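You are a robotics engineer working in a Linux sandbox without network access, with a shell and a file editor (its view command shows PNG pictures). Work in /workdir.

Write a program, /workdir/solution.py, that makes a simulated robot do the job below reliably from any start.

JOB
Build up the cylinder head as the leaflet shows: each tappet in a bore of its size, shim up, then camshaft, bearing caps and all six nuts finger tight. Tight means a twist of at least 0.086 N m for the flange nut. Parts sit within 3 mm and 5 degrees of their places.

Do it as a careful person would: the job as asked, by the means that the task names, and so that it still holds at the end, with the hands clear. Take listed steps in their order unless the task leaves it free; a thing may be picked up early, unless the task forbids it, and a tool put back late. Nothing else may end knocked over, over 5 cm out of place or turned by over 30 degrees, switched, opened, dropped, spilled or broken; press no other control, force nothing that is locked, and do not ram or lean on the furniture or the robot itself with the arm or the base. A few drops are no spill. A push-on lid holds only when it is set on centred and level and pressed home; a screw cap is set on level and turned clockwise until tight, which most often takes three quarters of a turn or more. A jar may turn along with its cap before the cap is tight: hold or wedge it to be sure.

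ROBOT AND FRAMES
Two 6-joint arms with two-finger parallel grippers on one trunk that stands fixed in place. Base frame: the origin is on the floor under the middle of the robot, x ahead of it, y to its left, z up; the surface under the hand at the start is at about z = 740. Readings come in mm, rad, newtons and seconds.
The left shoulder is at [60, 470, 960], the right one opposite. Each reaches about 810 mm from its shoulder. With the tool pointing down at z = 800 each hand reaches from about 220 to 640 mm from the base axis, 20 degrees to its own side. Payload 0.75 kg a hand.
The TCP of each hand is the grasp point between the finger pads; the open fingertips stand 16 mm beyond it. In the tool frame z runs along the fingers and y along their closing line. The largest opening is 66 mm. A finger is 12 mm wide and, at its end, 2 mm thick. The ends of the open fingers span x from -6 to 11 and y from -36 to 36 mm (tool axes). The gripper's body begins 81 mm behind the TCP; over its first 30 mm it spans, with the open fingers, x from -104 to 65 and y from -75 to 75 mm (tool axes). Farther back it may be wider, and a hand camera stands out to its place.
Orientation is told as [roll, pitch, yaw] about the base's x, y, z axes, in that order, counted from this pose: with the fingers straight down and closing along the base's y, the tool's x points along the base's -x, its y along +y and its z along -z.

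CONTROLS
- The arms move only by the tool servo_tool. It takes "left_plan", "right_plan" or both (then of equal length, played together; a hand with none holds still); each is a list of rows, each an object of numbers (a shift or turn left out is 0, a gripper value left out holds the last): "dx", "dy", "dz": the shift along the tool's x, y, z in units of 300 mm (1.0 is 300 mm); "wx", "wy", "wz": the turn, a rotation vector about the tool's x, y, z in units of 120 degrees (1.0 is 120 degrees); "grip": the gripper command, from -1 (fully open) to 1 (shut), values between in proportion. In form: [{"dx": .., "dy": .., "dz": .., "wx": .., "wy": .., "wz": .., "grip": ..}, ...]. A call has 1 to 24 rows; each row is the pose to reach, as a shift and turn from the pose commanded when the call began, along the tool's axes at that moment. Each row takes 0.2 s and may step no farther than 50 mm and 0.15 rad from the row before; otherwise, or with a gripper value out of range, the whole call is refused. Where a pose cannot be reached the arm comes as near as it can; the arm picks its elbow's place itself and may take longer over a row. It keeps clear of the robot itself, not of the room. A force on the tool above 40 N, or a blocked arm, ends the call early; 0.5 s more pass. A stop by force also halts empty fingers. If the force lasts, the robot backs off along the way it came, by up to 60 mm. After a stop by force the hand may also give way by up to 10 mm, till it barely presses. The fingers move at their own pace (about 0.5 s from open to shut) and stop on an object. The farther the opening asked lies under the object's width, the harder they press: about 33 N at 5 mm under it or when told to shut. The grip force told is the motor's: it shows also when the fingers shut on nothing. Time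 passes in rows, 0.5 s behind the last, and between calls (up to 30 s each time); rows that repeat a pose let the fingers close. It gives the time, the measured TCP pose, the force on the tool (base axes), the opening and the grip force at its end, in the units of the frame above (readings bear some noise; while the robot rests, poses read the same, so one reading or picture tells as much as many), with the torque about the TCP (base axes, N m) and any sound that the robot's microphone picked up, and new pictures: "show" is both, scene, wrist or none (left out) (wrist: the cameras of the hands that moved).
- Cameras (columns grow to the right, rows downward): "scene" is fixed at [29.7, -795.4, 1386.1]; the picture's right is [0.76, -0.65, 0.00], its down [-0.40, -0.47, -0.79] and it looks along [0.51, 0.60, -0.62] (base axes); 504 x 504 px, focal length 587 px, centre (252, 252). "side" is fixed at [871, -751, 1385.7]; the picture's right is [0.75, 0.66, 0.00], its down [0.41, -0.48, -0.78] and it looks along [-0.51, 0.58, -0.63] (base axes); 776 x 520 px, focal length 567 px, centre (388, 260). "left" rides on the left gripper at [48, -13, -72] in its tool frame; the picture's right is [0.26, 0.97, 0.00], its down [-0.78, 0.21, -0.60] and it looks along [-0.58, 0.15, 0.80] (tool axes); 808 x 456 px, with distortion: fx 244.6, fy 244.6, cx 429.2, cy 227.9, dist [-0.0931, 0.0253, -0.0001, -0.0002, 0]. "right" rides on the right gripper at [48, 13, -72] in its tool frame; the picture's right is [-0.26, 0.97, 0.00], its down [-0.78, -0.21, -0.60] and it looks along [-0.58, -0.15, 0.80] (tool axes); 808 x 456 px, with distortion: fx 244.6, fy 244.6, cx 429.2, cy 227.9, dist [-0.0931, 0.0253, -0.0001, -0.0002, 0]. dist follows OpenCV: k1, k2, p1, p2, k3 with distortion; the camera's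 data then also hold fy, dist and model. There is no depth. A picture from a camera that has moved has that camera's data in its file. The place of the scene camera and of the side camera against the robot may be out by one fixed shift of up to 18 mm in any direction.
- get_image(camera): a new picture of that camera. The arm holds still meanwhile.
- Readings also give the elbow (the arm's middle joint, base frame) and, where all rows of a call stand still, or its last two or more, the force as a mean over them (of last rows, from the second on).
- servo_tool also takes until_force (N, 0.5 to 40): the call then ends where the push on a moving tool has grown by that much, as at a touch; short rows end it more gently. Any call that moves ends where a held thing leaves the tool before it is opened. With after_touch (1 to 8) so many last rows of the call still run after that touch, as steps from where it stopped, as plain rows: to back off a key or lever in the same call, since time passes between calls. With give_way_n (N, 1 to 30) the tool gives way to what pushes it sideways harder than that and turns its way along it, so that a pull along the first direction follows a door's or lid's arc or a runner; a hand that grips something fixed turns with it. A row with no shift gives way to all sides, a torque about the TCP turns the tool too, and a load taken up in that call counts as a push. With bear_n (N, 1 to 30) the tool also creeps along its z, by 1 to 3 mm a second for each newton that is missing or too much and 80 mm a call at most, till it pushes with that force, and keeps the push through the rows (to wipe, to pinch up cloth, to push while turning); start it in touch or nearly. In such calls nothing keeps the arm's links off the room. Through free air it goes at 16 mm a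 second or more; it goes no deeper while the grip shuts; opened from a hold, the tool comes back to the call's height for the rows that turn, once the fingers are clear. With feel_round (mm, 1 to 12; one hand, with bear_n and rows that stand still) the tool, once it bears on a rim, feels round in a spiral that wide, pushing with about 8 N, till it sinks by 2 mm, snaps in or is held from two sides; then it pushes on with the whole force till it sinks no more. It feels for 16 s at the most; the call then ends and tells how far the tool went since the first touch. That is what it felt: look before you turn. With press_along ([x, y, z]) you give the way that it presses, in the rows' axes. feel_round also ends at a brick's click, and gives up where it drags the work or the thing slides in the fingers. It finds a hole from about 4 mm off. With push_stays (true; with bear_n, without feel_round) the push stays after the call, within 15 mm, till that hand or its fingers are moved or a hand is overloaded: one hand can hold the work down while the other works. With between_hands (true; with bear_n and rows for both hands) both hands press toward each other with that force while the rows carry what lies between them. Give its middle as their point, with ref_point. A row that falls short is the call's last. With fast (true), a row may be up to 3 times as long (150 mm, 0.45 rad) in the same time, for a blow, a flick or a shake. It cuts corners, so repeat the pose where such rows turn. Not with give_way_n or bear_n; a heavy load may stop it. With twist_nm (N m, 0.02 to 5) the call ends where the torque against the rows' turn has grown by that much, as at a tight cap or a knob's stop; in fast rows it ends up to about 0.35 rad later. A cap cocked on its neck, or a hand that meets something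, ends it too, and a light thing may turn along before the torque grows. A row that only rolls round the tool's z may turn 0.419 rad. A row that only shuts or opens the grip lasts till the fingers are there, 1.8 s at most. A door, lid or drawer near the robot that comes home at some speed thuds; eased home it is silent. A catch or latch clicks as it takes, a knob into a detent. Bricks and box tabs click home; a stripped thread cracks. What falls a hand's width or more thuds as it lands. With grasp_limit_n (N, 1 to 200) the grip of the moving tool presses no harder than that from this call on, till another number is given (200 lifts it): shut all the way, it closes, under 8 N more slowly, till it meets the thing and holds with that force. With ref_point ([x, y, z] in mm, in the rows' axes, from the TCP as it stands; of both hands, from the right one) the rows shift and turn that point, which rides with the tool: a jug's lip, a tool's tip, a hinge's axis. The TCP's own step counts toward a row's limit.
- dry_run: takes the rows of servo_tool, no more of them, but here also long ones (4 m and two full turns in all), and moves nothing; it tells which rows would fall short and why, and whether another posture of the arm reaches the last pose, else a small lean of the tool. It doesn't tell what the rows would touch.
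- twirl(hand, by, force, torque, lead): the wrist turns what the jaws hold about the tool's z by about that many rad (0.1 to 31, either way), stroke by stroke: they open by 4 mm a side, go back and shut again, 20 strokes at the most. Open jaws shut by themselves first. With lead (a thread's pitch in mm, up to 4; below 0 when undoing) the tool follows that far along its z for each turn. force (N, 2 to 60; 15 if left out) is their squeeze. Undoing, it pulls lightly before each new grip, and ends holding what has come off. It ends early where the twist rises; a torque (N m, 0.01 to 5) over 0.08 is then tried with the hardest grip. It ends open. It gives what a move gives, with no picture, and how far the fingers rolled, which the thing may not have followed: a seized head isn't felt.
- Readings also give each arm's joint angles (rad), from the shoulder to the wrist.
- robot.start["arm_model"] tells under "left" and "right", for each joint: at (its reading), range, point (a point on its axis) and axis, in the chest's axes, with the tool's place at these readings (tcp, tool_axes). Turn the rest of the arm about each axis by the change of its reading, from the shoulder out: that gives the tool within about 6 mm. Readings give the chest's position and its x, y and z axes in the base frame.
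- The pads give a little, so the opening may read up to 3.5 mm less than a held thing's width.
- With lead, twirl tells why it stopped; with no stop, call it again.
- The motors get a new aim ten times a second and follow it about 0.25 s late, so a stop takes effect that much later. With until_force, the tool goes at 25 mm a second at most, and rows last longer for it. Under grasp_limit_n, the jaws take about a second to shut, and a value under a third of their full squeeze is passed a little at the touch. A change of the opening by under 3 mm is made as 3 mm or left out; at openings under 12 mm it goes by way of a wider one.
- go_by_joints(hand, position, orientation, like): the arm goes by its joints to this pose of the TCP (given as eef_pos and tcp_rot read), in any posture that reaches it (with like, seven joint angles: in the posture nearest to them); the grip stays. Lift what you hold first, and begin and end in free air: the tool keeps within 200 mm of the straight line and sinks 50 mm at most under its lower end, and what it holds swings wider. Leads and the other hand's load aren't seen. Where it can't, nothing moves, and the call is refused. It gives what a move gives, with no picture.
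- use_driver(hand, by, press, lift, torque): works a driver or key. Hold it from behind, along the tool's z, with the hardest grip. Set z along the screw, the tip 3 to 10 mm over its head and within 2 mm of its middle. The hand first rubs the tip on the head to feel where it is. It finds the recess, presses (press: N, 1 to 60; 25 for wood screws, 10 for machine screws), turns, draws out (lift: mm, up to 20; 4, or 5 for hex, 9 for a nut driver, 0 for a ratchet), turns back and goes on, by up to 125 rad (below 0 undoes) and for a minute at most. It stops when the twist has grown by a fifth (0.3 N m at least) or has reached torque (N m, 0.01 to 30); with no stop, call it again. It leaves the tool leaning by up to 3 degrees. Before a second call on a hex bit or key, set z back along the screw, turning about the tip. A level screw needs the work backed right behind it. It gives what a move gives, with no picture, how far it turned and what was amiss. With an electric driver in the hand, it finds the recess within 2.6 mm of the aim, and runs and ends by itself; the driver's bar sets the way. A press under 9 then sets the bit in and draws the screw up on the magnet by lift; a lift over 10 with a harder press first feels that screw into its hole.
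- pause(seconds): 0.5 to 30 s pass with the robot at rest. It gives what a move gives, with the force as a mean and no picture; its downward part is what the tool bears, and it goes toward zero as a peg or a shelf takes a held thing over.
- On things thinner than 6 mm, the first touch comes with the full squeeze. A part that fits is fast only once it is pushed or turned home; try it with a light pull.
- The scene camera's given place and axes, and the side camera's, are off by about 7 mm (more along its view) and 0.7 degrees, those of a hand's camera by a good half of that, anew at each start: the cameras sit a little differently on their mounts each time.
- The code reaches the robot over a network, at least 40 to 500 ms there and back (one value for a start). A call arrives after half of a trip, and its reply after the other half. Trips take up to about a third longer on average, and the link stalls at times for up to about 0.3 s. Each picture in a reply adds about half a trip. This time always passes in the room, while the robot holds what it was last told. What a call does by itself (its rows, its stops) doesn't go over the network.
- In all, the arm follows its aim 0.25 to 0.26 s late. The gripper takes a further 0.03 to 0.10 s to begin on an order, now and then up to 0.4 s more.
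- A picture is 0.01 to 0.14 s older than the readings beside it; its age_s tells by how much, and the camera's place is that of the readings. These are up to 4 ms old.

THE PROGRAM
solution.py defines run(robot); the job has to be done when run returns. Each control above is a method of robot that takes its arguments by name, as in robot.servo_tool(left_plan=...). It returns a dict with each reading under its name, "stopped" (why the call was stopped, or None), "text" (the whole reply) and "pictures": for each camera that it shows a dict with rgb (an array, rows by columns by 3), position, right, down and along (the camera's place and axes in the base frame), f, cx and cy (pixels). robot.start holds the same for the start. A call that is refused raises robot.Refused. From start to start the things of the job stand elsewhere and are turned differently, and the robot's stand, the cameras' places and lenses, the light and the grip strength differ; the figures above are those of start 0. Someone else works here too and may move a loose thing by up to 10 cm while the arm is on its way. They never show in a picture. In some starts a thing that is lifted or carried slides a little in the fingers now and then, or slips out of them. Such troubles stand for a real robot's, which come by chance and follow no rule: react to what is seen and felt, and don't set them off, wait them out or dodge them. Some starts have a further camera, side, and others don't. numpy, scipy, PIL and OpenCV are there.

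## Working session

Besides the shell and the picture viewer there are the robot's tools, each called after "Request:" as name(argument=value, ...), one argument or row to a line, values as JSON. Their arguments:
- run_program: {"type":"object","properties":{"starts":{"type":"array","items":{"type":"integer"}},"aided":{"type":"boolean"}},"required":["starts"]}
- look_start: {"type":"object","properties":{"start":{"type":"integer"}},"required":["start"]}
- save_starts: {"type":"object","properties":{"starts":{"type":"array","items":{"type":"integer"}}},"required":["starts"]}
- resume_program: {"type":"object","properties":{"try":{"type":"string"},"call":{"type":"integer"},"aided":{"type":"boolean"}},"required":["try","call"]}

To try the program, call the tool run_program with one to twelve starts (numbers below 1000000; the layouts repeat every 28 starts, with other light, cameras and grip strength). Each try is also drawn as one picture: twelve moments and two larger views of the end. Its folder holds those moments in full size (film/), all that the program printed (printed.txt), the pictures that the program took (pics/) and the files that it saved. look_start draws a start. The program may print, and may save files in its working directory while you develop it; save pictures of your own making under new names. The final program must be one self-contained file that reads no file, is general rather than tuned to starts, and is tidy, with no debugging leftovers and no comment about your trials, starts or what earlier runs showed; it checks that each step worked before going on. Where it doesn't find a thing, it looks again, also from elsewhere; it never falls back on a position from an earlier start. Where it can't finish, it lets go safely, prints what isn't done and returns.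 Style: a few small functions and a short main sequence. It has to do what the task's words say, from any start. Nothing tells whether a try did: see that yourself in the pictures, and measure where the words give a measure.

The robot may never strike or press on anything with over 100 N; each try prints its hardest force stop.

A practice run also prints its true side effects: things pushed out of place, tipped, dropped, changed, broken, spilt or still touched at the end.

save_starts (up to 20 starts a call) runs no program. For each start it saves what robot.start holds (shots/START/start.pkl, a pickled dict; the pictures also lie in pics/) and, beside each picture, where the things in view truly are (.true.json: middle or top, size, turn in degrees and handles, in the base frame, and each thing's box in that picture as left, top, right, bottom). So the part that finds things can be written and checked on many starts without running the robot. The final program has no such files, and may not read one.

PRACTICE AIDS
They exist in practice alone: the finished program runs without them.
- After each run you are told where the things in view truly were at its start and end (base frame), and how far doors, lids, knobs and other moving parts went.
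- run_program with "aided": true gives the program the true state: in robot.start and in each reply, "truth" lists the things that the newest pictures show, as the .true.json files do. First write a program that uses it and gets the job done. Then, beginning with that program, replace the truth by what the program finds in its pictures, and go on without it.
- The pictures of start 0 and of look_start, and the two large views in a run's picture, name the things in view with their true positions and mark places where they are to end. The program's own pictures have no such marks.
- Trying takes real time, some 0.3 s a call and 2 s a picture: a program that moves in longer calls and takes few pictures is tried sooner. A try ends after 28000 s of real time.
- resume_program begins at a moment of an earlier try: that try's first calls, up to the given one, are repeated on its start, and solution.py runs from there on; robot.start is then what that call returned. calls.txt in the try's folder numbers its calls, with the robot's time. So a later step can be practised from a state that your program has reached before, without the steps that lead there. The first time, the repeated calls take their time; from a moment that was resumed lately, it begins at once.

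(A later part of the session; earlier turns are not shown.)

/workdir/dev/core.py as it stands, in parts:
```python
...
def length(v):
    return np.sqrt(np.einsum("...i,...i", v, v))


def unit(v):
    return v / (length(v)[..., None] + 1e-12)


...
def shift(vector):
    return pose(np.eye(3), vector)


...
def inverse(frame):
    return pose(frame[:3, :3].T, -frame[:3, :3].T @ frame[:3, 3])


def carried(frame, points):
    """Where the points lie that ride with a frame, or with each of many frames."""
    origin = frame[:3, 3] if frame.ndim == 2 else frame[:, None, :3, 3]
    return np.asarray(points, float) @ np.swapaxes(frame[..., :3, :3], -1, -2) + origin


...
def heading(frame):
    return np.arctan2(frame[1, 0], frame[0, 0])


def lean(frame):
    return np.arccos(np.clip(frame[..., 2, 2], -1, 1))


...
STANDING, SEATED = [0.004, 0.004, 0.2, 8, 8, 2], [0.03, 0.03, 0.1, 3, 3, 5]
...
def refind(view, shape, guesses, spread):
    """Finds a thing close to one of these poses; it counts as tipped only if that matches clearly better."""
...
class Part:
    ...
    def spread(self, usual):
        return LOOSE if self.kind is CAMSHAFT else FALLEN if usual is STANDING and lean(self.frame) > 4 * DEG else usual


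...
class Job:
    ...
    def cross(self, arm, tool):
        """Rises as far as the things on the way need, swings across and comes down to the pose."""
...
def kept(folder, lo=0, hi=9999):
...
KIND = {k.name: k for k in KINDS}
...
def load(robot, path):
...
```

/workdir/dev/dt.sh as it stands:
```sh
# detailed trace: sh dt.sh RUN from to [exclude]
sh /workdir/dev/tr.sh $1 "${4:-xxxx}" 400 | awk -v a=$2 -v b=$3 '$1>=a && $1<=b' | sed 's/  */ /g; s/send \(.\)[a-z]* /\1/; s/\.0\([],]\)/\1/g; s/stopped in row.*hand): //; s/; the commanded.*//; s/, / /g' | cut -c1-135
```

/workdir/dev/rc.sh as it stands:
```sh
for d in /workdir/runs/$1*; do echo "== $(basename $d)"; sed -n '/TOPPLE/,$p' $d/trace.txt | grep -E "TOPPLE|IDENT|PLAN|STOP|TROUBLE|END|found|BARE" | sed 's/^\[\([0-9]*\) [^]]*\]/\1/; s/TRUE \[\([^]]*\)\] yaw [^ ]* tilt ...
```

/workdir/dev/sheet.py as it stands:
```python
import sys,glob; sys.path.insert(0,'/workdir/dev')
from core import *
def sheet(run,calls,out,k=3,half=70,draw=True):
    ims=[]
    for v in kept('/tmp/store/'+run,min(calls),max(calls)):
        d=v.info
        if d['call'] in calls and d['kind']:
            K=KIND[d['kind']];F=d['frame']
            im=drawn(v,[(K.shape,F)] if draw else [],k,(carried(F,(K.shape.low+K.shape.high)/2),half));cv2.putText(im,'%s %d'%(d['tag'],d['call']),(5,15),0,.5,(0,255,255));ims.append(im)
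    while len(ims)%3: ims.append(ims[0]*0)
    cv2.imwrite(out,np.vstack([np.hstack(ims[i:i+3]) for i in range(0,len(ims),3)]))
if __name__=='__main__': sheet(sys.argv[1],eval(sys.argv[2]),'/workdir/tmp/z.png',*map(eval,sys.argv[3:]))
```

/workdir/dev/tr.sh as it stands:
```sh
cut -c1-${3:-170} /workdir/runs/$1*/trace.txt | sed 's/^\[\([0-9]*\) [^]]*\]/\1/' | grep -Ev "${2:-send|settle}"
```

```bash
cd /workdir; for x in "68 795" "74 806" "74 1101" "79 901" "79 1196" "81 1047"; do set -- $x; echo "== $1 $2: " $(sh dev/tr.sh 036_start$1 xxxx 400 | awk -v a=$(($2-16)) -v b=$(($2+32)) '$1>=a&&$1<=b' | grep -E "in hand|grasp err|inspect|lowered" | sed 's/^\([0-9]*\) *\([a-z]\)[a-z ]*.* off/\1\2/; s/lowered \[[^ ]* [^ ]* [^ ]* /L[/; s/  */ /g'); done; dev/py sheet.py 036_start79 "(1189,1193,1196,1200,1202,1204)" 5 36; cat dev/h1.py | head -20
```

```text
== 68 795:  788g [ 2.5 10.5 -1.5] 791i [ 2. 13.2 -1.5] 795i [ 1.9 6.6 -1. ] 798i [ 1.1 5.6 -1.1] 800i [ 1.1 4.8 -0.9] 801i [ 1.4 5. -0.9] 808i [ 0.7 4.8 -0.8] 808 L[2.1 0.8 0] 811i [-0.4 4.5 -1. ] 814i [ 0. 4.8 -1. ]
== 74 806:  797g [ 7.5 5.4 -1.5] 800i [ 7.2 6.1 -1.1] 804i [ 6.2 2.1 -0.3] 806i [ 5.9 2.3 -0.1] 811i [ 3.2 1.8 -0.6] 813i [ 3.8 2.6 -0.7] 814i [ 4.1 0.9 -0.6] 829i [ 4.1 1.9 -0.9] 829 L[2.3 0.4 0.7] 832i [2.8 0.9 0.1] 836i [ 2.3 0.9 -1. ]
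== 74 1101:  1094g [ 8.2 5.3 -1.7] 1097i [ 8.1 6.7 -2.2] 1101i [ 4.6 3.2 -1.5] 1104i [ 4.2 2.7 -0.5] 1106i [ 4. 2.2 -0.1] 1107i [ 4.3 2.3 -0.3] 1117i [ 4.4 2.4 -0.6] 1117 L[1.6 0.7 -0.2] 1120i [ 2.2 1.2 -2.2] 1124i [ 2.4 0.8 -0.5]
== 79 901:  885i [ 1.6 -4.3 0.7] 898g [-0.5 3.4 -0.5] 901i [-1.9 3.4 -0.9] 906i [ 3.9 -2.8 0.1] 908i [ 3.5 -3.7 0.4] 910i [ 3.2 -3.8 0.1] 913i [ 3.3 -3.4 -0. ] 913 L[0.4 0.1 11.7] 915i [ 3. -3.5 0.4] 921i [ 2.4 -4.1 0.2] 931i [ 3.4 -3.7 0.1] 931 L[1.4 0.3 0.7]
== 79 1196:  1193g [ 4.2 1. -1.7] 1196i [ 5.3 2.9 -1.9] 1201i [ 3.6 -3.2 0.1] 1203i [ 3.7 -2.8 0.4] 1205i [ 3.9 -2.8 -0.2] 1216i [ 2.9 -3.8 0.6] 1216 L[1.5 0.4 0.4] 1219i [ 2.4 -4.1 0.4] 1223i [ 2.1 -4.7 0.5]
== 81 1047:  1033i [ 3.8 -1.8 0.4] 1044g [10.5 2.2 0.3] 1047i [9.3 3.3 0.6] 1053i [ 6. -1.8 1.1] 1055i [ 6.1 -1.6 -0.9] 1064i [ 7.2 -2.5 -0.8] 1064 L[1.2 0.7 0.6] 1077g [ 3.4 -3.1 0.1]
from core import *
import sys,core
def seqs(run,kinds):
    cur=[]
    for v in kept('/tmp/store/'+run):
        d=v.info
        if d.get('tag')=='hand' and d['kind'] in kinds: cur.append(v)
        elif cur: yield cur;cur=[]
    if cur: yield cur
def truth_of(d,F):
    K=KIND[d['kind']];c=carried(F,K.shape.middle)
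    t=[t for t in d['truth'] or [] if t['name']==K.name]
    return min(t,key=lambda t:length(t['centre']-c)) if t else None
if __name__=='__main__':
  kinds=[k for k in KIND if sys.argv[1] in k]
  for run in sys.argv[2:]:
    for seq in seqs(run,kinds):
        g0=g=inverse(seq[0].info['guess'])@seq[0].info['tool'];o=[]
        for v in seq:
            d=v.info;K=KIND[d['kind']]
```

View /workdir/tmp/z.png

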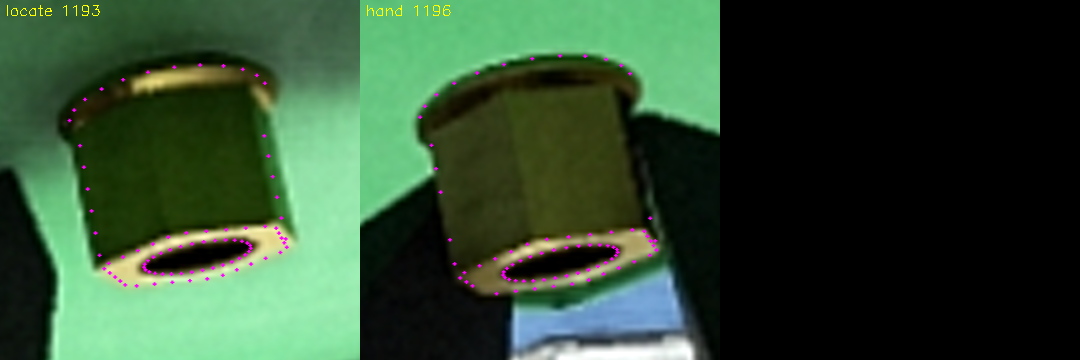

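```bash
cd /workdir; cat > dev/g1.py <<'E'
from core import *
import glob,pickle,os,sys
def takes(name,pat='036'):
    f='/tmp/store/take_%s_%s.pkl'%(name,pat)
    if os.path.exists(f): return pickle.load(open(f,'rb'))
    D=[]
    for run in sorted(glob.glob('/tmp/store/%s*'%pat)):
        V=[v for v in kept(run) if v.info['kind'] and name in v.info['kind']]
        for i in range(3,len(V)):
            if [v.info['tag'] for v in V[i-3:i+1]]==['locate']*3+['hand']:
                for v in V[i-3:i+1]:
                    d=v.info;v.blinds=[b for b in v.blinds if not np.allclose(b[1],d['guess']) and length(b[1][:3,3]-d['guess'][:3,3])<150]
                    t=min([t for t in d['truth'] or [] if t['name']==d['kind']] or [None],key=lambda t:t and length(t['centre']-d['guess'][:3,3]));d['truth']=t;d['parts']=None
                D.append((run[-2:],V[i-3:i+1]))
    pickle.dump(D,open(f,'wb'));return D
def test(D,name,step,verbose=0):
    E=[]
    for run,V in D:
        K=KIND[V[0].info['kind']];p=Part(K,V[0].info['guess']);st={}
        for k,v in enumerate(V[:3]):
            m=step(v,p,k,st);v.cache={}
            if m.share>.45 and m.count>15: p.frame=m.frame
        a=carried(inverse(V[2].info['tool']),p.middle);b=carried(inverse(V[3].info['tool'])@V[3].info['frame'],K.shape.middle)
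        t=V[2].info['truth'];per=360/len(K.spins);dy=(np.degrees(heading(p.frame))-t['yaw']+per/2)%per-per/2 if t else 0
        E.append((int(run),V[3].info['call'],180-np.degrees(lean(V[2].info['tool'])),*(a-b)[::2],m.share,dy))
    E=np.array(E)
    print(name,' '.join('| t<%d n%d x %.1f±%.1f z %.1f±%.1f max %.1f sh %.2f yaw %.1f±%.1f'%(hi,len(e),e[:,3].mean(),e[:,3].std(),e[:,4].mean(),e[:,4].std(),length(e[:,3:5]).max(),e[:,5].min(),e[:,6].mean(),e[:,6].std()) for lo,hi in((0,17),(17,32),(32,90)) for e in [E[(E[:,2]>=lo)&(E[:,2]<hi)]] if len(e)),flush=True)
    if verbose: print(E[length(E[:,3:5])>3.5])
def plain(v,p,k,st): v.of_load=False;return refind(v,p.kind.shape,p.guesses,p.spread(STANDING))
def dull(v,p,k,st): v.of_load=True;return refind(v,p.kind.shape,p.guesses,p.spread(STANDING))
def tri(reg,base=plain):
    def step(v,p,k,st):
        m=base(v,p,k,st);pt=carried(m.frame,p.kind.shape.middle);ray=unit(pt-v.camera[:3,3])
        if k==0: st.update(pt=pt,ray=ray);return m
        ac,gap=np.cross(ray,st['ray']),np.cross(st['pt']-pt,st['ray'])
        return m._replace(frame=shift(np.clip(ac@gap/(ac@ac+reg),-5,5)*ray)@m.frame)
    return step
if __name__=='__main__':
    D=takes(sys.argv[1])
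    for n,s in(('plain',plain),('dull',dull),('tri.07',tri(.07)),('tri.02',tri(.02)),('tridull',tri(.07,dull))): test(D,n,s)
E
time dev/py g1.py nut
```

```text
plain | t<17 n19 x -0.1±0.3 z -0.1±0.5 max 1.2 sh 0.82 yaw -1.3±0.5 | t<32 n25 x -0.4±0.6 z 0.6±1.0 max 3.9 sh 0.58 yaw -1.3±1.4 | t<90 n17 x -1.4±1.5 z 1.9±2.4 max 6.5 sh 0.27 yaw -2.6±2.6
dull | t<17 n19 x -0.0±0.3 z -0.2±0.5 max 1.4 sh 0.71 yaw -0.6±1.0 | t<32 n25 x 0.3±0.8 z -0.4±1.1 max 2.4 sh 0.62 yaw -1.4±1.3 | t<90 n17 x -0.3±0.8 z -0.1±0.9 max 3.7 sh 0.55 yaw -1.0±1.7
tri.07 | t<17 n19 x -0.2±0.3 z 0.2±0.6 max 1.5 sh 0.82 yaw -1.3±0.5 | t<32 n25 x 0.0±0.6 z -0.2±0.9 max 2.3 sh 0.58 yaw -1.3±1.3 | t<90 n17 x -0.3±0.9 z -0.4±1.1 max 2.5 sh 0.51 yaw -2.6±2.7
tri.02 | t<17 n19 x -0.4±0.5 z 0.6±0.9 max 2.0 sh 0.82 yaw -1.4±0.5 | t<32 n25 x 0.2±0.7 z -0.5±1.3 max 2.9 sh 0.58 yaw -1.3±1.3 | t<90 n17 x -0.2±0.9 z -0.8±1.2 max 3.5 sh 0.50 yaw -2.6±2.7
tridull | t<17 n19 x -0.2±0.3 z 0.1±0.6 max 1.8 sh 0.70 yaw -0.6±1.0 | t<32 n25 x 0.3±0.8 z -0.4±1.1 max 2.4 sh 0.62 yaw -1.4±1.3 | t<90 n17 x 0.1±0.8 z -0.8±1.0 max 3.6 sh 0.59 yaw -0.7±1.9
real	4m35.169s
user	4m31.729s
sys	0m2.971s
```

```bash
cd /workdir; (dev/py g1.py cap > tmp/o1.txt 2>&1 &) ; sh dev/dt.sh 036_start70 1028 1112 "centre|lower |^[0-9]* *send (left|right) 2 |head |cross" | sed 's/ e \[.*\] w/ w/; s/ F \[.*\]//' | cut -c1-125
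```

```text
1028 r12 at [623.6 -109.8 886] w 12.0 
1029 r3 at [622.2 -109.1 885.3] w 12.0 
1029 fine 12.0 [0.04 0.19 0.02]
1030 r3 at [621.3 -107.9 885.1] w 12.5 
1030 fine 12.5 [0.14 -0.16 0.34]
1031 r3 at [620.9 -106.1 885.5] w 13.9 
1031 fine 13.9 [0.12 -0.12 0.24]
1032 r4 at [619.9 -106.3 881.9] w 23.7 
1033 r5 at [618.8 -106.3 913.9] w 23.7 
1034 inspect (56 0.82) [0.6 0.8 -5.5 -0.1 0.1 0.2] TRUE [623 -110 868] yaw -1.0 tilt 0 off [2.4 5. 1.1]
1034 SAVED seat11 1034
1034 PLAN flange nut [471.3 -434.8 742] right 1.89 tilt 45 
1035 r1 at [618.5 -106.6 913.8] w 40.7 
1036 r3 at [616.1 -107.8 934.8] w 40.7 
1037 r20 at [468.5 -441.8 941.7] w 40.7 
1038 r14 at [466.2 -441 806.5] w 40.7 
1039 locate (80 0.95) [0 -0.1 -2.7 2.2 -0.4 2.9]
1040 r1 at [466.7 -441 805.7] w 28.7 
1041 r6 at [467.3 -439 773.1] w 28.7 
1042 locate (67 0.8) [-0 -0.1 -1.4 0.6 -0.2 0.3]
1045 locate (64 0.76) [-0 -0.1 -0.6 -0.4 0.1 0]
1045 grasp error [1.3 -0.3 -0.1 -0.1 -0.9 -1.3] TRUE [467 -440 750] yaw -89.0 tilt 0 off [6.6 6. 1.2]
1046 r3 at [469.9 -438.9 764.8] w 13.7 
1046 shut 13.7 13
1047 r6 at [468.4 -437.8 800.8] w 13.7 
1048 in hand (150 0.7) [1.1 1 2.9 -0.3 0.3 1.5] w 13.7 lean 1.43 TRUE [464 -439 787] yaw -84.0 tilt 1 off [7.5 6.7 0.3]
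1048 STOP seat [624.1 -13 869.9] lean 0.0 0 hand 45.29 45.0
1049 r12 at [466.6 -437 940] w 13.7 
1050 r15 at [618.3 -16.8 942] w 13.7 
1051 r3 at [619 -16.7 921] w 13.7 
1052 in hand (167 0.79) [2.8 0.9 4.5 -0.9 -0.1 2.6] w 13.7 lean 0.24 TRUE [618 -19 907] yaw -104.0 tilt 2 off [5.5 5.8 0.1]
1053 r5 at [620 -17.1 903.9] w 13.7 
1054 in hand (172 0.82) [3.5 0.9 5.3 -1 -0.2 2.9] w 13.7 lean 0.22 TRUE [619 -20 890] yaw -107.0 tilt 1 off [4.6 5.5 0.4]
1056 in hand (177 0.85) [4 1 5.7 -0.8 -0.2 2.6] w 13.7 lean 0.99 TRUE [620 -18 884] yaw -107.0 tilt 2 off [3.8 5.1 1.2]
1056 TROUBLE the flange nut has slid in the fingers
1057 PLAN flange nut [624 -12.7 879.1] left 2.45 tilt 55 
1057 STOP seat [624.1 -13 869.9] lean 0.0 0 hand 44.32 43.98
1058 r3 at [619.9 -15.5 921.5] w 13.7 
1059 r1 at [620.8 -18.5 920.9] w 13.7 
1060 r1 at [620.9 -18.6 919.5] w 13.7 
1061 in hand (160 0.77) [0.5 -0.1 0.2 -0.2 -0.1 0.4] w 13.7 lean 0.27 TRUE [620 -21 905] yaw -108.0 tilt 2 off [4.6 5. 1.1]
1062 r5 at [620.2 -18.3 899.7] w 13.7 
1063 in hand (170 0.83) [0.6 -0.1 0.3 -0.1 -0.1 0.3] w 13.7 lean 0.44 TRUE [619 -20 886] yaw -109.0 tilt 2 off [4.4 4. 0.3]
1065 in hand (174 0.85) [0.7 -0 0.3 -0.1 -0.1 0.3] w 13.7 lean 0.7 TRUE [621 -17 884] yaw -109.0 tilt 1 off [3.9 4.5 1.5]
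1077 in hand (177 0.85) [1 0.9 0.2 -0.1 -0.1 0.5] w 13.9 lean 2.09 TRUE [621 -19 881] yaw -109.0 tilt 2 off [4.4 4.9 0.9]
1077 lowered [1.2 -1.7 -0.1 1 -1.2 6.1]
1079 in hand (168 0.8) [1 0.8 0.2 -0.1 -0.1 0.4] w 13.9 lean 0.31 TRUE [621 -17 889] yaw -109.0 tilt 2 off [4. 4.9 1.3]
1080 in hand (169 0.8) [1 0.9 0.3 -0.1 -0.1 0.4] w 13.9 lean 0.28 TRUE [621 -17 889] yaw -109.0 tilt 2 off [4.1 4.9 1.2]
1081 in hand (170 0.81) [0.9 0.9 0.2 -0 -0 0.3] w 13.9 lean 0.33 TRUE [621 -17 889] yaw -109.0 tilt 2 off [4.1 4.9 1.2]
1081 lowered [0.3 -0.2 -0 1.2 0.8 14.3]
1082 r1 at [619.4 -16 902.8] w 13.9 
1083 in hand (170 0.82) [1 0.9 0.1 -0.1 -0.1 0.5] w 13.9 lean 0.2 TRUE [618 -19 890] yaw -109.0 tilt 2 off [ 4.7 5.2 -0.6]
1084 in hand (170 0.82) [1.1 0.9 0.1 -0.2 -0.1 0.6] w 13.9 lean 0.27 TRUE [618 -19 889] yaw -109.0 tilt 2 off [4.6 5.1 0.5]
1088 in hand (182 0.87) [1.1 0.9 0.1 -0.1 -0.1 0.4] w 13.9 lean 0.22 TRUE [618 -19 882] yaw -109.0 tilt 1 off [4. 4.7 0.5]
1088 lowered [0.1 -0.2 0.1 -2.1 -0.8 6.6]
1090 in hand (168 0.81) [1.2 1.1 0.1 -0.1 -0.1 0.5] w 13.9 lean 0.24 TRUE [620 -19 889] yaw -109.0 tilt 1 off [4.1 4.9 0.7]
1091 in hand (169 0.81) [1.1 1.1 0.1 -0.1 -0.1 0.6] w 13.9 lean 0.18 TRUE [620 -19 889] yaw -109.0 tilt 1 off [4.1 4.9 0.7]
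1103 in hand (182 0.89) [1 1.7 0 -0 -0 0.4] w 13.7 lean 1.67 TRUE [622 -18 880] yaw -109.0 tilt 1 off [4. 4.5 1.3]
1103 lowered [0.6 -1.6 -0.2 2.1 -0.7 5.3]
1104 r3 at [623.4 -14.3 903.3] w 13.7 
1105 in hand (170 0.82) [1 1.5 -0.1 -0.1 -0 0.5] w 13.7 lean 0.04 TRUE [622 -17 889] yaw -109.0 tilt 1 off [4.7 4.7 0.9]
1108 in hand (173 0.84) [1.1 1.4 -0 -0.1 0 0.4] w 13.7 lean 0.11 TRUE [624 -17 887] yaw -108.0 tilt 1 off [3.8 5.8 1. ]
```

```bash
cd /workdir; sh dev/dt.sh 036_start70 1112 1440 "centre|lower |^[0-9]* *send|head |cross|fine" | sed 's/ e \[.*\] w/ w/; s/ F \[.*\]//; s/ off .*//' | cut -c1-125 | head -70; sh dev/dt.sh 036_start70 1124 1186 "fine" | sed 's/ e \[.*\] w/ w/' | grep " r[0-9]" | awk 'NR<8 || NR%5==0 || NR>53'
```

```text
1120 in hand (155 0.85) [0.1 1.7 0.6 -0.3 -0 0.5] w 13.6 lean 1.33 TRUE [623 -18 876] yaw -109.0 tilt 0
1120 lowered [-0.9 -1 -0.1 3.9 -0.6 0.6]
1123 inspect (77 0.92) [0 -1 -0.2 1 -1.2 8.8] TRUE [623 -18 876] yaw -109.0 tilt 0
1123 strokes cost 1.78
1126 inspect (78 0.93) [-0.7 -0.3 -0.7 1.1 -0.9 9.2] TRUE [623 -18 876] yaw -109.0 tilt 0
1126 TIGHTEN right 50 40.0 30.15 9.22
1175 inspect (74 0.88) [0.1 1.1 -3 -0.5 0.8 2.1] TRUE [623 -18 868] yaw -112.0 tilt 0
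1175 TROUBLE the flange nut is not tight
1176 strokes cost 2.58
1181 inspect (67 0.85) [0.3 -0 0.2 -1 1.1 1.9] TRUE [623 -18 868] yaw -112.0 tilt 0
1181 TIGHTEN right 50 40.0 32.19 1.89
1185 !! stopped the held thing left the tool
1185 TROUBLE the held thing left the tool
1189 strokes cost 3.38
1192 inspect (49 0.92) [-0.1 -0.1 -1.4 -1.1 1.4 1] TRUE [623 -18 868] yaw -112.0 tilt 0
1192 TIGHTEN right 50 40.0 33.57 0.96
1202 inspect (55 0.83) [0.1 1.3 -7.1 -1.8 1.1 2] TRUE [623 -18 868] yaw -120.0 tilt 0
1202 TROUBLE the flange nut is not tight
1203 strokes cost 4.12
1207 inspect (50 0.69) [0.7 3.1 -0.1 -1 -0.3 2.7] TRUE [623 -18 868] yaw -120.0 tilt 0
1207 TIGHTEN left 55 320.0 15.8 2.71
1225 inspect (57 0.77) [-2 0.7 -4.7 -3.3 -0 4.4] TRUE [623 -18 868] yaw -144.0 tilt 0
1225 TROUBLE the flange nut is not tight
1226 strokes cost 4.12
1231 inspect (65 0.77) [-1.2 1.1 -5.5 -0.1 -0.5 3] TRUE [623 -18 868] yaw -144.0 tilt 0
1231 TIGHTEN left 55 320.0 38.88 2.99
1420 !! stopped the held thing left the tool
1420 TROUBLE the held thing left the tool
1424 strokes cost 4.18
1428 inspect (38 0.66) [1.6 -0.5 0.2 -1.5 -0.7 1.2] TRUE [623 -18 868] yaw -168.0 tilt 0
1428 TIGHTEN right 50 40.0 58.66 1.25
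1433 !! stopped the held thing left the tool
1433 TROUBLE the held thing left the tool
1437 strokes cost 4.64
1124 r1 at [623.3 -13.9 921.1] w 23.7 F [-4.3 -2.6 0] 
1125 r4 at [618.4 -18.7 921.7] w 23.7 F [11.7 10.8 0.2] 
1127 r8 at [618.7 -19.9 891.6] w 23.7 F [0.4 -0.8 2.3] 
1128 r1 at [618.5 -19.6 891.2] w 12.0 F [1.9 1.4 3.7] 
1129 r4 at [616.9 -15.4 891.3] w 12.0 F [-8.1 -11.5 0.1] 
1130 r20 at [617.1 -15.4 893.8] w 12.0 F [-10.3 -12.1 0.5] 
1131 r20 at [616.6 -15.2 891.8] w 12.0 F [-10.7 -12.3 1] 
1134 r20 at [618.2 -15.3 893.4] w 12.0 F [-3.1 -7.1 0.1] 
1139 r20 at [618 -15.6 890.8] w 12.0 F [-4.8 -8.2 -0.5] 
1144 r20 at [617.7 -15.5 890.5] w 12.0 F [-5.3 -7.5 -0.3] 
1149 r20 at [617.9 -15.4 888.3] w 12.0 F [-6 -8.1 -0.2] 
1154 r20 at [617.7 -15.4 887.4] w 12.0 F [-5.9 -9.7 0] 
1159 r20 at [617.4 -15.3 885.3] w 12.0 F [-8.2 -11.4 0.2] 
1164 r20 at [617.2 -15.5 886] w 12.0 F [-6.7 -9.1 0.8] 
1169 r12 at [622.4 -21.5 884] w 14.1 F [-14.2 -8.3 0.2] 
1174 r6 at [614.3 -14.8 911.1] w 23.8 F [-1.1 -1.1 -3.1] 
1180 r3 at [618.2 -20.3 914.9] w 23.8 F [2.4 1.6 2.8] 
1182 r8 at [616.5 -18.9 884] w 23.8 F [-0.1 -0.6 2] 
1183 r1 at [617.9 -19.9 884.2] w 12.0 F [1 -0.9 4.2] 
1184 r4 at [615.9 -15.7 884.8] w 13.9 F [-8 -10.7 0.4] 
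1185 r20 at [615.8 -14.6 893.4] w 0.0 F [-5.6 -6.3 -0.8] the held thing left the t
```

```bash
cd /workdir; sh dev/dt.sh 036_start70 1232 1262 "fine" | sed 's/ e \[.*\] w/ w/; s/ F .*//' | grep " l[0-9]" | awk '{printf "%s | ", $0} NR%3==0{print ""}'; echo; sh dev/dt.sh 036_start57 1325 1345 "fine" | cut -c1-140; cat tmp/o1.txt
```

```text
1232 l9 at [618.9 -5.2 885.7] w 24.4 | 1233 l1 at [618.9 -5.3 885.6] w 12.2 | 1234 l3 at [622 -4.7 887.3] w 13.4 | 
1235 l20 at [622.3 -5.4 886.8] w 13.4 | 1236 l20 at [622.1 -5.6 886.6] w 13.4 | 1237 l20 at [621.9 -5 885.3] w 13.4 | 
1238 l20 at [622.1 -5.5 885.3] w 13.4 | 1239 l20 at [622.2 -5.4 885.3] w 13.4 | 1240 l20 at [622.3 -5.2 885.2] w 13.4 | 
1241 l20 at [622.2 -5.3 885.1] w 12.7 | 1242 l20 at [622.3 -5.7 885.3] w 12.5 | 1243 l20 at [622.4 -5.9 884.9] w 12.5 | 
1244 l12 at [617.3 -10.1 879.7] w 15.3 | 1245 l3 at [618.4 -7.7 882.4] w 14.1 | 1246 l3 at [619.3 -6.3 884] w 13.4 | 
1247 l3 at [622 -5.6 885] w 12.3 | 1248 l12 at [616.2 -9.8 880.4] w 15.0 | 1249 l3 at [617.3 -7.4 882.2] w 14.1 | 
1250 l3 at [618.1 -4.7 882.6] w 13.6 | 1251 l3 at [621.4 -2.4 883.9] w 12.2 | 1252 l12 at [616.5 -10.1 880.4] w 15.1 | 
1253 l3 at [618.1 -7.7 882.1] w 14.0 | 1254 l3 at [619.1 -5.8 883.7] w 13.6 | 1255 l3 at [622.3 -5.4 885.6] w 12.2 | 
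1256 l12 at [616.9 -10.2 880.5] w 15.3 | 1257 l3 at [618.4 -7.8 882.2] w 14.0 | 1258 l3 at [619.7 -6.2 883.6] w 13.7 | 
1259 l3 at [622.3 -5.6 884.9] w 12.2 | 1260 l12 at [616.9 -10.1 880.1] w 15.3 | 1261 l3 at [618.6 -8 882.4] w 13.9 | 
1262 l3 at [619.1 -5.8 883.9] w 13.7 | 
1325 r1 at [375.3 -20.3 885.9] e [3 0 -10 -4 9 2] q [943 768 960 26 1402 1852] w 12.2 F [0.8 0.7 2.3] 
1326 r5 at [373.3 -20.8 885.9] e [3 -47 -6 -3 4 10] q [946 764 968 27 1402 2395] w 12.2 F [8.1 10.7 -0.5] 
1327 r20 at [373 -19.7 887.4] e [2 -42 -9 -4 11 7] q [947 759 971 27 1395 2398] w 12.2 F [9.1 13.1 -0.6] 
1328 r20 at [373 -19.6 886.4] e [3 -42 -9 -5 10 12] q [947 760 973 29 1393 2393] w 12.2 F [9.5 14 -0.1] 
1329 r20 at [373.1 -19.6 885.6] e [2 -43 -7 -5 9 10] q [947 762 973 28 1392 2395] w 12.2 F [9 13.9 -1.4] 
1330 r20 at [373.1 -19.7 885.2] e [3 -42 -10 -5 12 10] q [947 760 976 28 1388 2396] w 12.2 F [9.1 15 0] 
1331 r20 at [373 -19.8 885.3] e [3 -41 -9 -5 10 12] q [946 760 976 29 1389 2393] w 12.2 F [0.1 0.4 -8.2] 
1332 r20 at [373 -20 884.6] e [3 -43 -6 -4 6 9] q [947 763 974 27 1391 2396] w 12.2 F [8.1 11.3 -0.1] 
1333 r20 at [373.2 -19.4 884.4] e [2 -44 -3 -4 6 6] q [947 764 972 27 1391 2399] w 12.2 F [8.6 12.7 0.6] 
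1334 r20 at [373.1 -19.6 883.3] e [2 -46 -3 -5 5 10] q [947 766 972 28 1391 2396] w 14.7 F [8.9 12.6 0.3] 
1335 r20 at [372.9 -19.8 883] e [2 -41 -13 -5 14 9] q [947 761 982 28 1381 2397] w 13.9 F [9.8 14.9 -0.1] 
1336 r20 at [373 -20.1 882.9] e [3 -40 -15 -5 15 9] q [946 761 984 28 1380 2396] w 14.5 F [6.9 10.2 -1.9] 
1337 r20 at [372.9 -19.8 882.8] e [2 -41 -13 -5 14 9] q [947 761 983 28 1381 2397] w 14.7 F [10.2 15.3 0.2] 
1338 r20 at [373 -19.8 883.4] e [3 -43 -8 -5 8 14] q [946 763 977 29 1386 2391] w 12.2 F [4.7 7.4 -3.9] 
1339 !! stopped the force on the tool passed its limit at 40 N (the readings are from after the stop)
1339 r20 at [375.1 -18.1 883.4] e [3 -56 19 -3 -7 1059] q [946 777 952 27 1400 1347] w 12.2 F [-0.6 0.6 2.8] the force on the tool pass
1339 TROUBLE the force on the tool passed its limit at 40 N (the readings are from after the stop)
1342 !! stopped the held thing left the tool
1342 r6 at [375.9 -15.7 930.1] e [-2 -35 -24 2 22 -2] q [947 739 865 25 1498 1349] w 0.0 F [-0.1 0.2 -0.1] the held thing left the tool
1342 TROUBLE the held thing left the tool
1345 r6 at [376.7 -14 985.5] e [0 9 5 -3 -2 -1] q [947 730 699 28 1643 1351] w 0.0 F [-6 -7.4 -3] 
```

```bash
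cd /workdir; for x in "57 515" "57 599" "67 600" "67 653" "67 659" "70 568" "74 436" "79 419" "79 426" "79 436"; do set -- $x; echo "== $1 $2"; sh dev/dt.sh 036_start$1 $(($2-8)) $(($2+8)) | grep -E "locate|PLAN|found|LOST" | sed 's/ off.*//; s/yaw [^ ]* //'; done | cut -c1-110; cat tmp/o1.txt
```

```text
== 57 515
510 PLAN camshaft [539.7 -164.3 759.3] right 10.09 tilt 175 
515 locate (216 0.78) [-50.6 0.2 0 0.4 -0.8 -0.3]
516 PLAN camshaft [538.9 -163.9 759.5] right 11.3 tilt -165 
522 locate (156 0.68) [0.7 0.1 0.4 0.6 -0.3 0.3]
== 57 599
594 PLAN camshaft [396.9 -108.6 840.4] right 2.02 tilt 0 
599 locate (160 0.71) [131.4 0.3 1.6 -0.2 -0.2 -1.5]
600 PLAN camshaft [397.3 -108.8 838.9] right 5.95 tilt -180 
605 locate (166 0.7) [-1.2 -0.2 0.1 0.2 -0.4 -0.7]
== 67 600
600 locate (99 0.57) [-139.1 -0.3 0.2 -0.2 -0.6 0.1]
601 PLAN camshaft [596.5 -116.4 842.5] left inf tilt 145 
601 LOST camshaft [596.5 -116.4 842.5] TRUE [600 -92 842] tilt 7
606 found camshaft (144 0.84) 26.95 [596.5 -96.1 841.7] 8.65 TRUE [600 -92 842] tilt 7
== 67 653
645 PLAN camshaft [596.8 -116.2 842.2] right 5.53 tilt 15 
650 locate (137 0.7) [0.4 0.5 -0.7 0.3 0.3 2.1]
653 locate (112 0.65) [20.7 -0.4 0.5 -0.3 0.2 -2.2]
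654 PLAN camshaft [596.2 -116.3 842.2] right 10.06 tilt 15 
659 locate (140 0.73) [-20.9 0.4 -0.4 0 0.2 0.9]
660 PLAN camshaft [596.5 -116.2 843.1] right 8.76 tilt 15 
== 67 659
653 locate (112 0.65) [20.7 -0.4 0.5 -0.3 0.2 -2.2]
654 PLAN camshaft [596.2 -116.3 842.2] right 10.06 tilt 15 
659 locate (140 0.73) [-20.9 0.4 -0.4 0 0.2 0.9]
660 PLAN camshaft [596.5 -116.2 843.1] right 8.76 tilt 15 
665 locate (134 0.71) [1.5 0.1 -0.1 -0.2 0.1 -0.6]
== 70 568
560 locate (110 0.65) [-7.1 -0.4 0.6 -0 0.2 -0.6]
568 locate (86 0.57) [-86 -0 -0.2 0.3 -0.6 0]
569 PLAN camshaft [603.8 -105.3 843.4] left inf tilt 145 
569 LOST camshaft [603.8 -105.3 843.4] TRUE [600 -91 842] tilt 7
574 found camshaft (147 0.75) 21.84 [602.4 -84.9 843.4] 8.76 TRUE [600 -91 842] tilt 7
== 74 436
428 PLAN camshaft [552.4 -9.6 841.7] left 2.57 tilt -20 
433 locate (215 0.74) [-3.8 -0.2 -0.2 0.2 -0.1 0.2]
436 locate (157 0.64) [-10.7 -0 0.1 -0.2 -0.4 0.1]
437 PLAN camshaft [552.9 -9.6 842.1] left 5.34 tilt -35 
442 locate (213 0.71) [1 0.1 0 -0.5 0.3 0.8]
== 79 419
412 locate (140 0.71) [-4.2 0.4 -0.1 0.6 1 0.7]
415 locate (113 0.61) [0 -0.6 0.1 0.6 -0.2 -0.6]
419 locate (114 0.63) [19.4 0 0.1 -0.2 0 0.1]
420 PLAN camshaft [435.2 -108.2 780.2] right 2.44 tilt -10 
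426 locate (176 0.7) [-21.4 -0.2 -0 0.6 0.8 -0.2]
427 PLAN camshaft [434.4 -107.6 780.2] right 3.98 tilt 10 
== 79 426
419 locate (114 0.63) [19.4 0 0.1 -0.2 0 0.1]
420 PLAN camshaft [435.2 -108.2 780.2] right 2.44 tilt -10 
426 locate (176 0.7) [-21.4 -0.2 -0 0.6 0.8 -0.2]
427 PLAN camshaft [434.4 -107.6 780.2] right 3.98 tilt 10 
433 locate (143 0.71) [5.9 0.8 -0.4 -0.6 -0.8 1.5]
== 79 436
433 locate (143 0.71) [5.9 0.8 -0.4 -0.6 -0.8 1.5]
436 locate (122 0.63) [-11.5 -0.5 0.2 -0.1 0 -1.4]
437 PLAN camshaft [435.1 -108.4 780.3] right 4.74 tilt 15 
442 locate (132 0.69) [8.2 0.3 -0.1 -0.1 -0.4 1.5]
```

```bash
cd /workdir; sh dev/dt.sh 036_start72 1020 1177 "centre|lower |^[0-9]* *send|head |cross|fine" | sed 's/ e \[.*\] w/ w/; s/ F \[.*\]//; s/ off .*//; s/yaw [^ ]* //' | cut -c1-125 | awk 'NR<8 || NR>20'; cat tmp/o1.txt; dev/py sheet.py 036_start72 "(1023,1025,1027,1171,1173,1174,1175)" 4 42
```

```text
1023 in hand (81 0.76) [-0.5 5.8 1.9 -1.8 -0.3 1.2] w 12.2 lean 10.04 TRUE [530 -202 882] tilt 1
1023 lowered [1 -0.3 -0.1 -1.9 -2.3 9]
1025 in hand (78 0.67) [-0.2 6.7 1.3 -2.3 -0.4 2.6] w 12.2 lean 17.17 TRUE [529 -198 886] tilt 2
1027 in hand (46 0.4) [0.9 8 1.5 -3.1 -0.5 5.9] w 12.2 lean 29.35 TRUE [527 -200 884] tilt 2
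1027 TROUBLE the flange nut has slid in the fingers
1028 PLAN flange nut [528.1 -203.9 883.8] right 1.08 tilt 10 
1028 STOP seat [528.2 -205.1 867.9] lean 0.0 0 hand 15.13 32.74
1108 in hand (19 0.17) [-0.1 -0.6 0 -2.2 -1.4 0.7] w 12.2 lean 47.99 TRUE [526 -202 879] tilt 2
1114 in hand (52 0.24) [-1.2 -37.5 -0.6 -3.7 -1.5 -0.5] w 12.2 lean 69.39 TRUE [527 -202 876] tilt 1
1140 in hand (50 0.23) [-2.1 -29.9 -0.8 -3.2 -1.4 -0.2] w 12.2 lean 65.73 TRUE [527 -202 876] tilt 1
1140 lowered [-0.1 0.3 -0.1 -3.6 0.9 11.1]
1142 in hand (39 0.18) [-2.2 -31.5 -0.6 -3.6 -1.6 0] w 12.2 lean 66.64 TRUE [527 -203 879] tilt 1
1148 in hand (34 0.16) [-1.8 -33 -1.1 0.2 -0.1 3.2] w 12.2 lean 67.33 TRUE [527 -203 880] tilt 0
1173 in hand (41 0.24) [0.5 8.5 0.1 -11.3 -4.4 -4.6] w 12.2 lean 58.18 TRUE [526 -205 882] tilt 0
1173 lowered [-0.3 -0.1 0.1 -1 2.4 16.7]
1175 in hand (65 0.3) [-1.8 -27.7 -1.6 -3.9 -1.5 -0.2] w 12.2 lean 64.77 TRUE [526 -202 880] tilt 0
1175 TROUBLE the flange nut has slid in the fingers
1176 PLAN flange nut [529.6 -203.3 885.3] right 1.8 tilt 30 FALLEN
1176 TROUBLE no room for the hand with the flange nut
1177 PLAN flange nut [529.6 -203.3 885.3] right 1.8 tilt 30 FALLEN
1177 TROUBLE no room for the hand with the flange nut
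plain | t<17 n17 x 0.2±0.4 z -0.3±0.3 max 1.0 sh 0.93 yaw -0.2±0.6 | t<32 n12 x 0.1±0.3 z -0.2±0.2 max 0.8 sh 1.00 yaw -0.3±0.5 | t<90 n8 x 1.1±0.8 z -1.4±1.1 max 5.1 sh 0.77 yaw -0.1±0.8
dull | t<17 n17 x 0.0±0.3 z -0.1±0.3 max 1.0 sh 0.72 yaw -0.2±0.6 | t<32 n12 x -0.0±0.3 z 0.0±0.1 max 0.6 sh 0.82 yaw -0.3±0.5 | t<90 n8 x 0.2±0.6 z -0.1±0.8 max 2.0 sh 0.76 yaw -0.1±0.8
```

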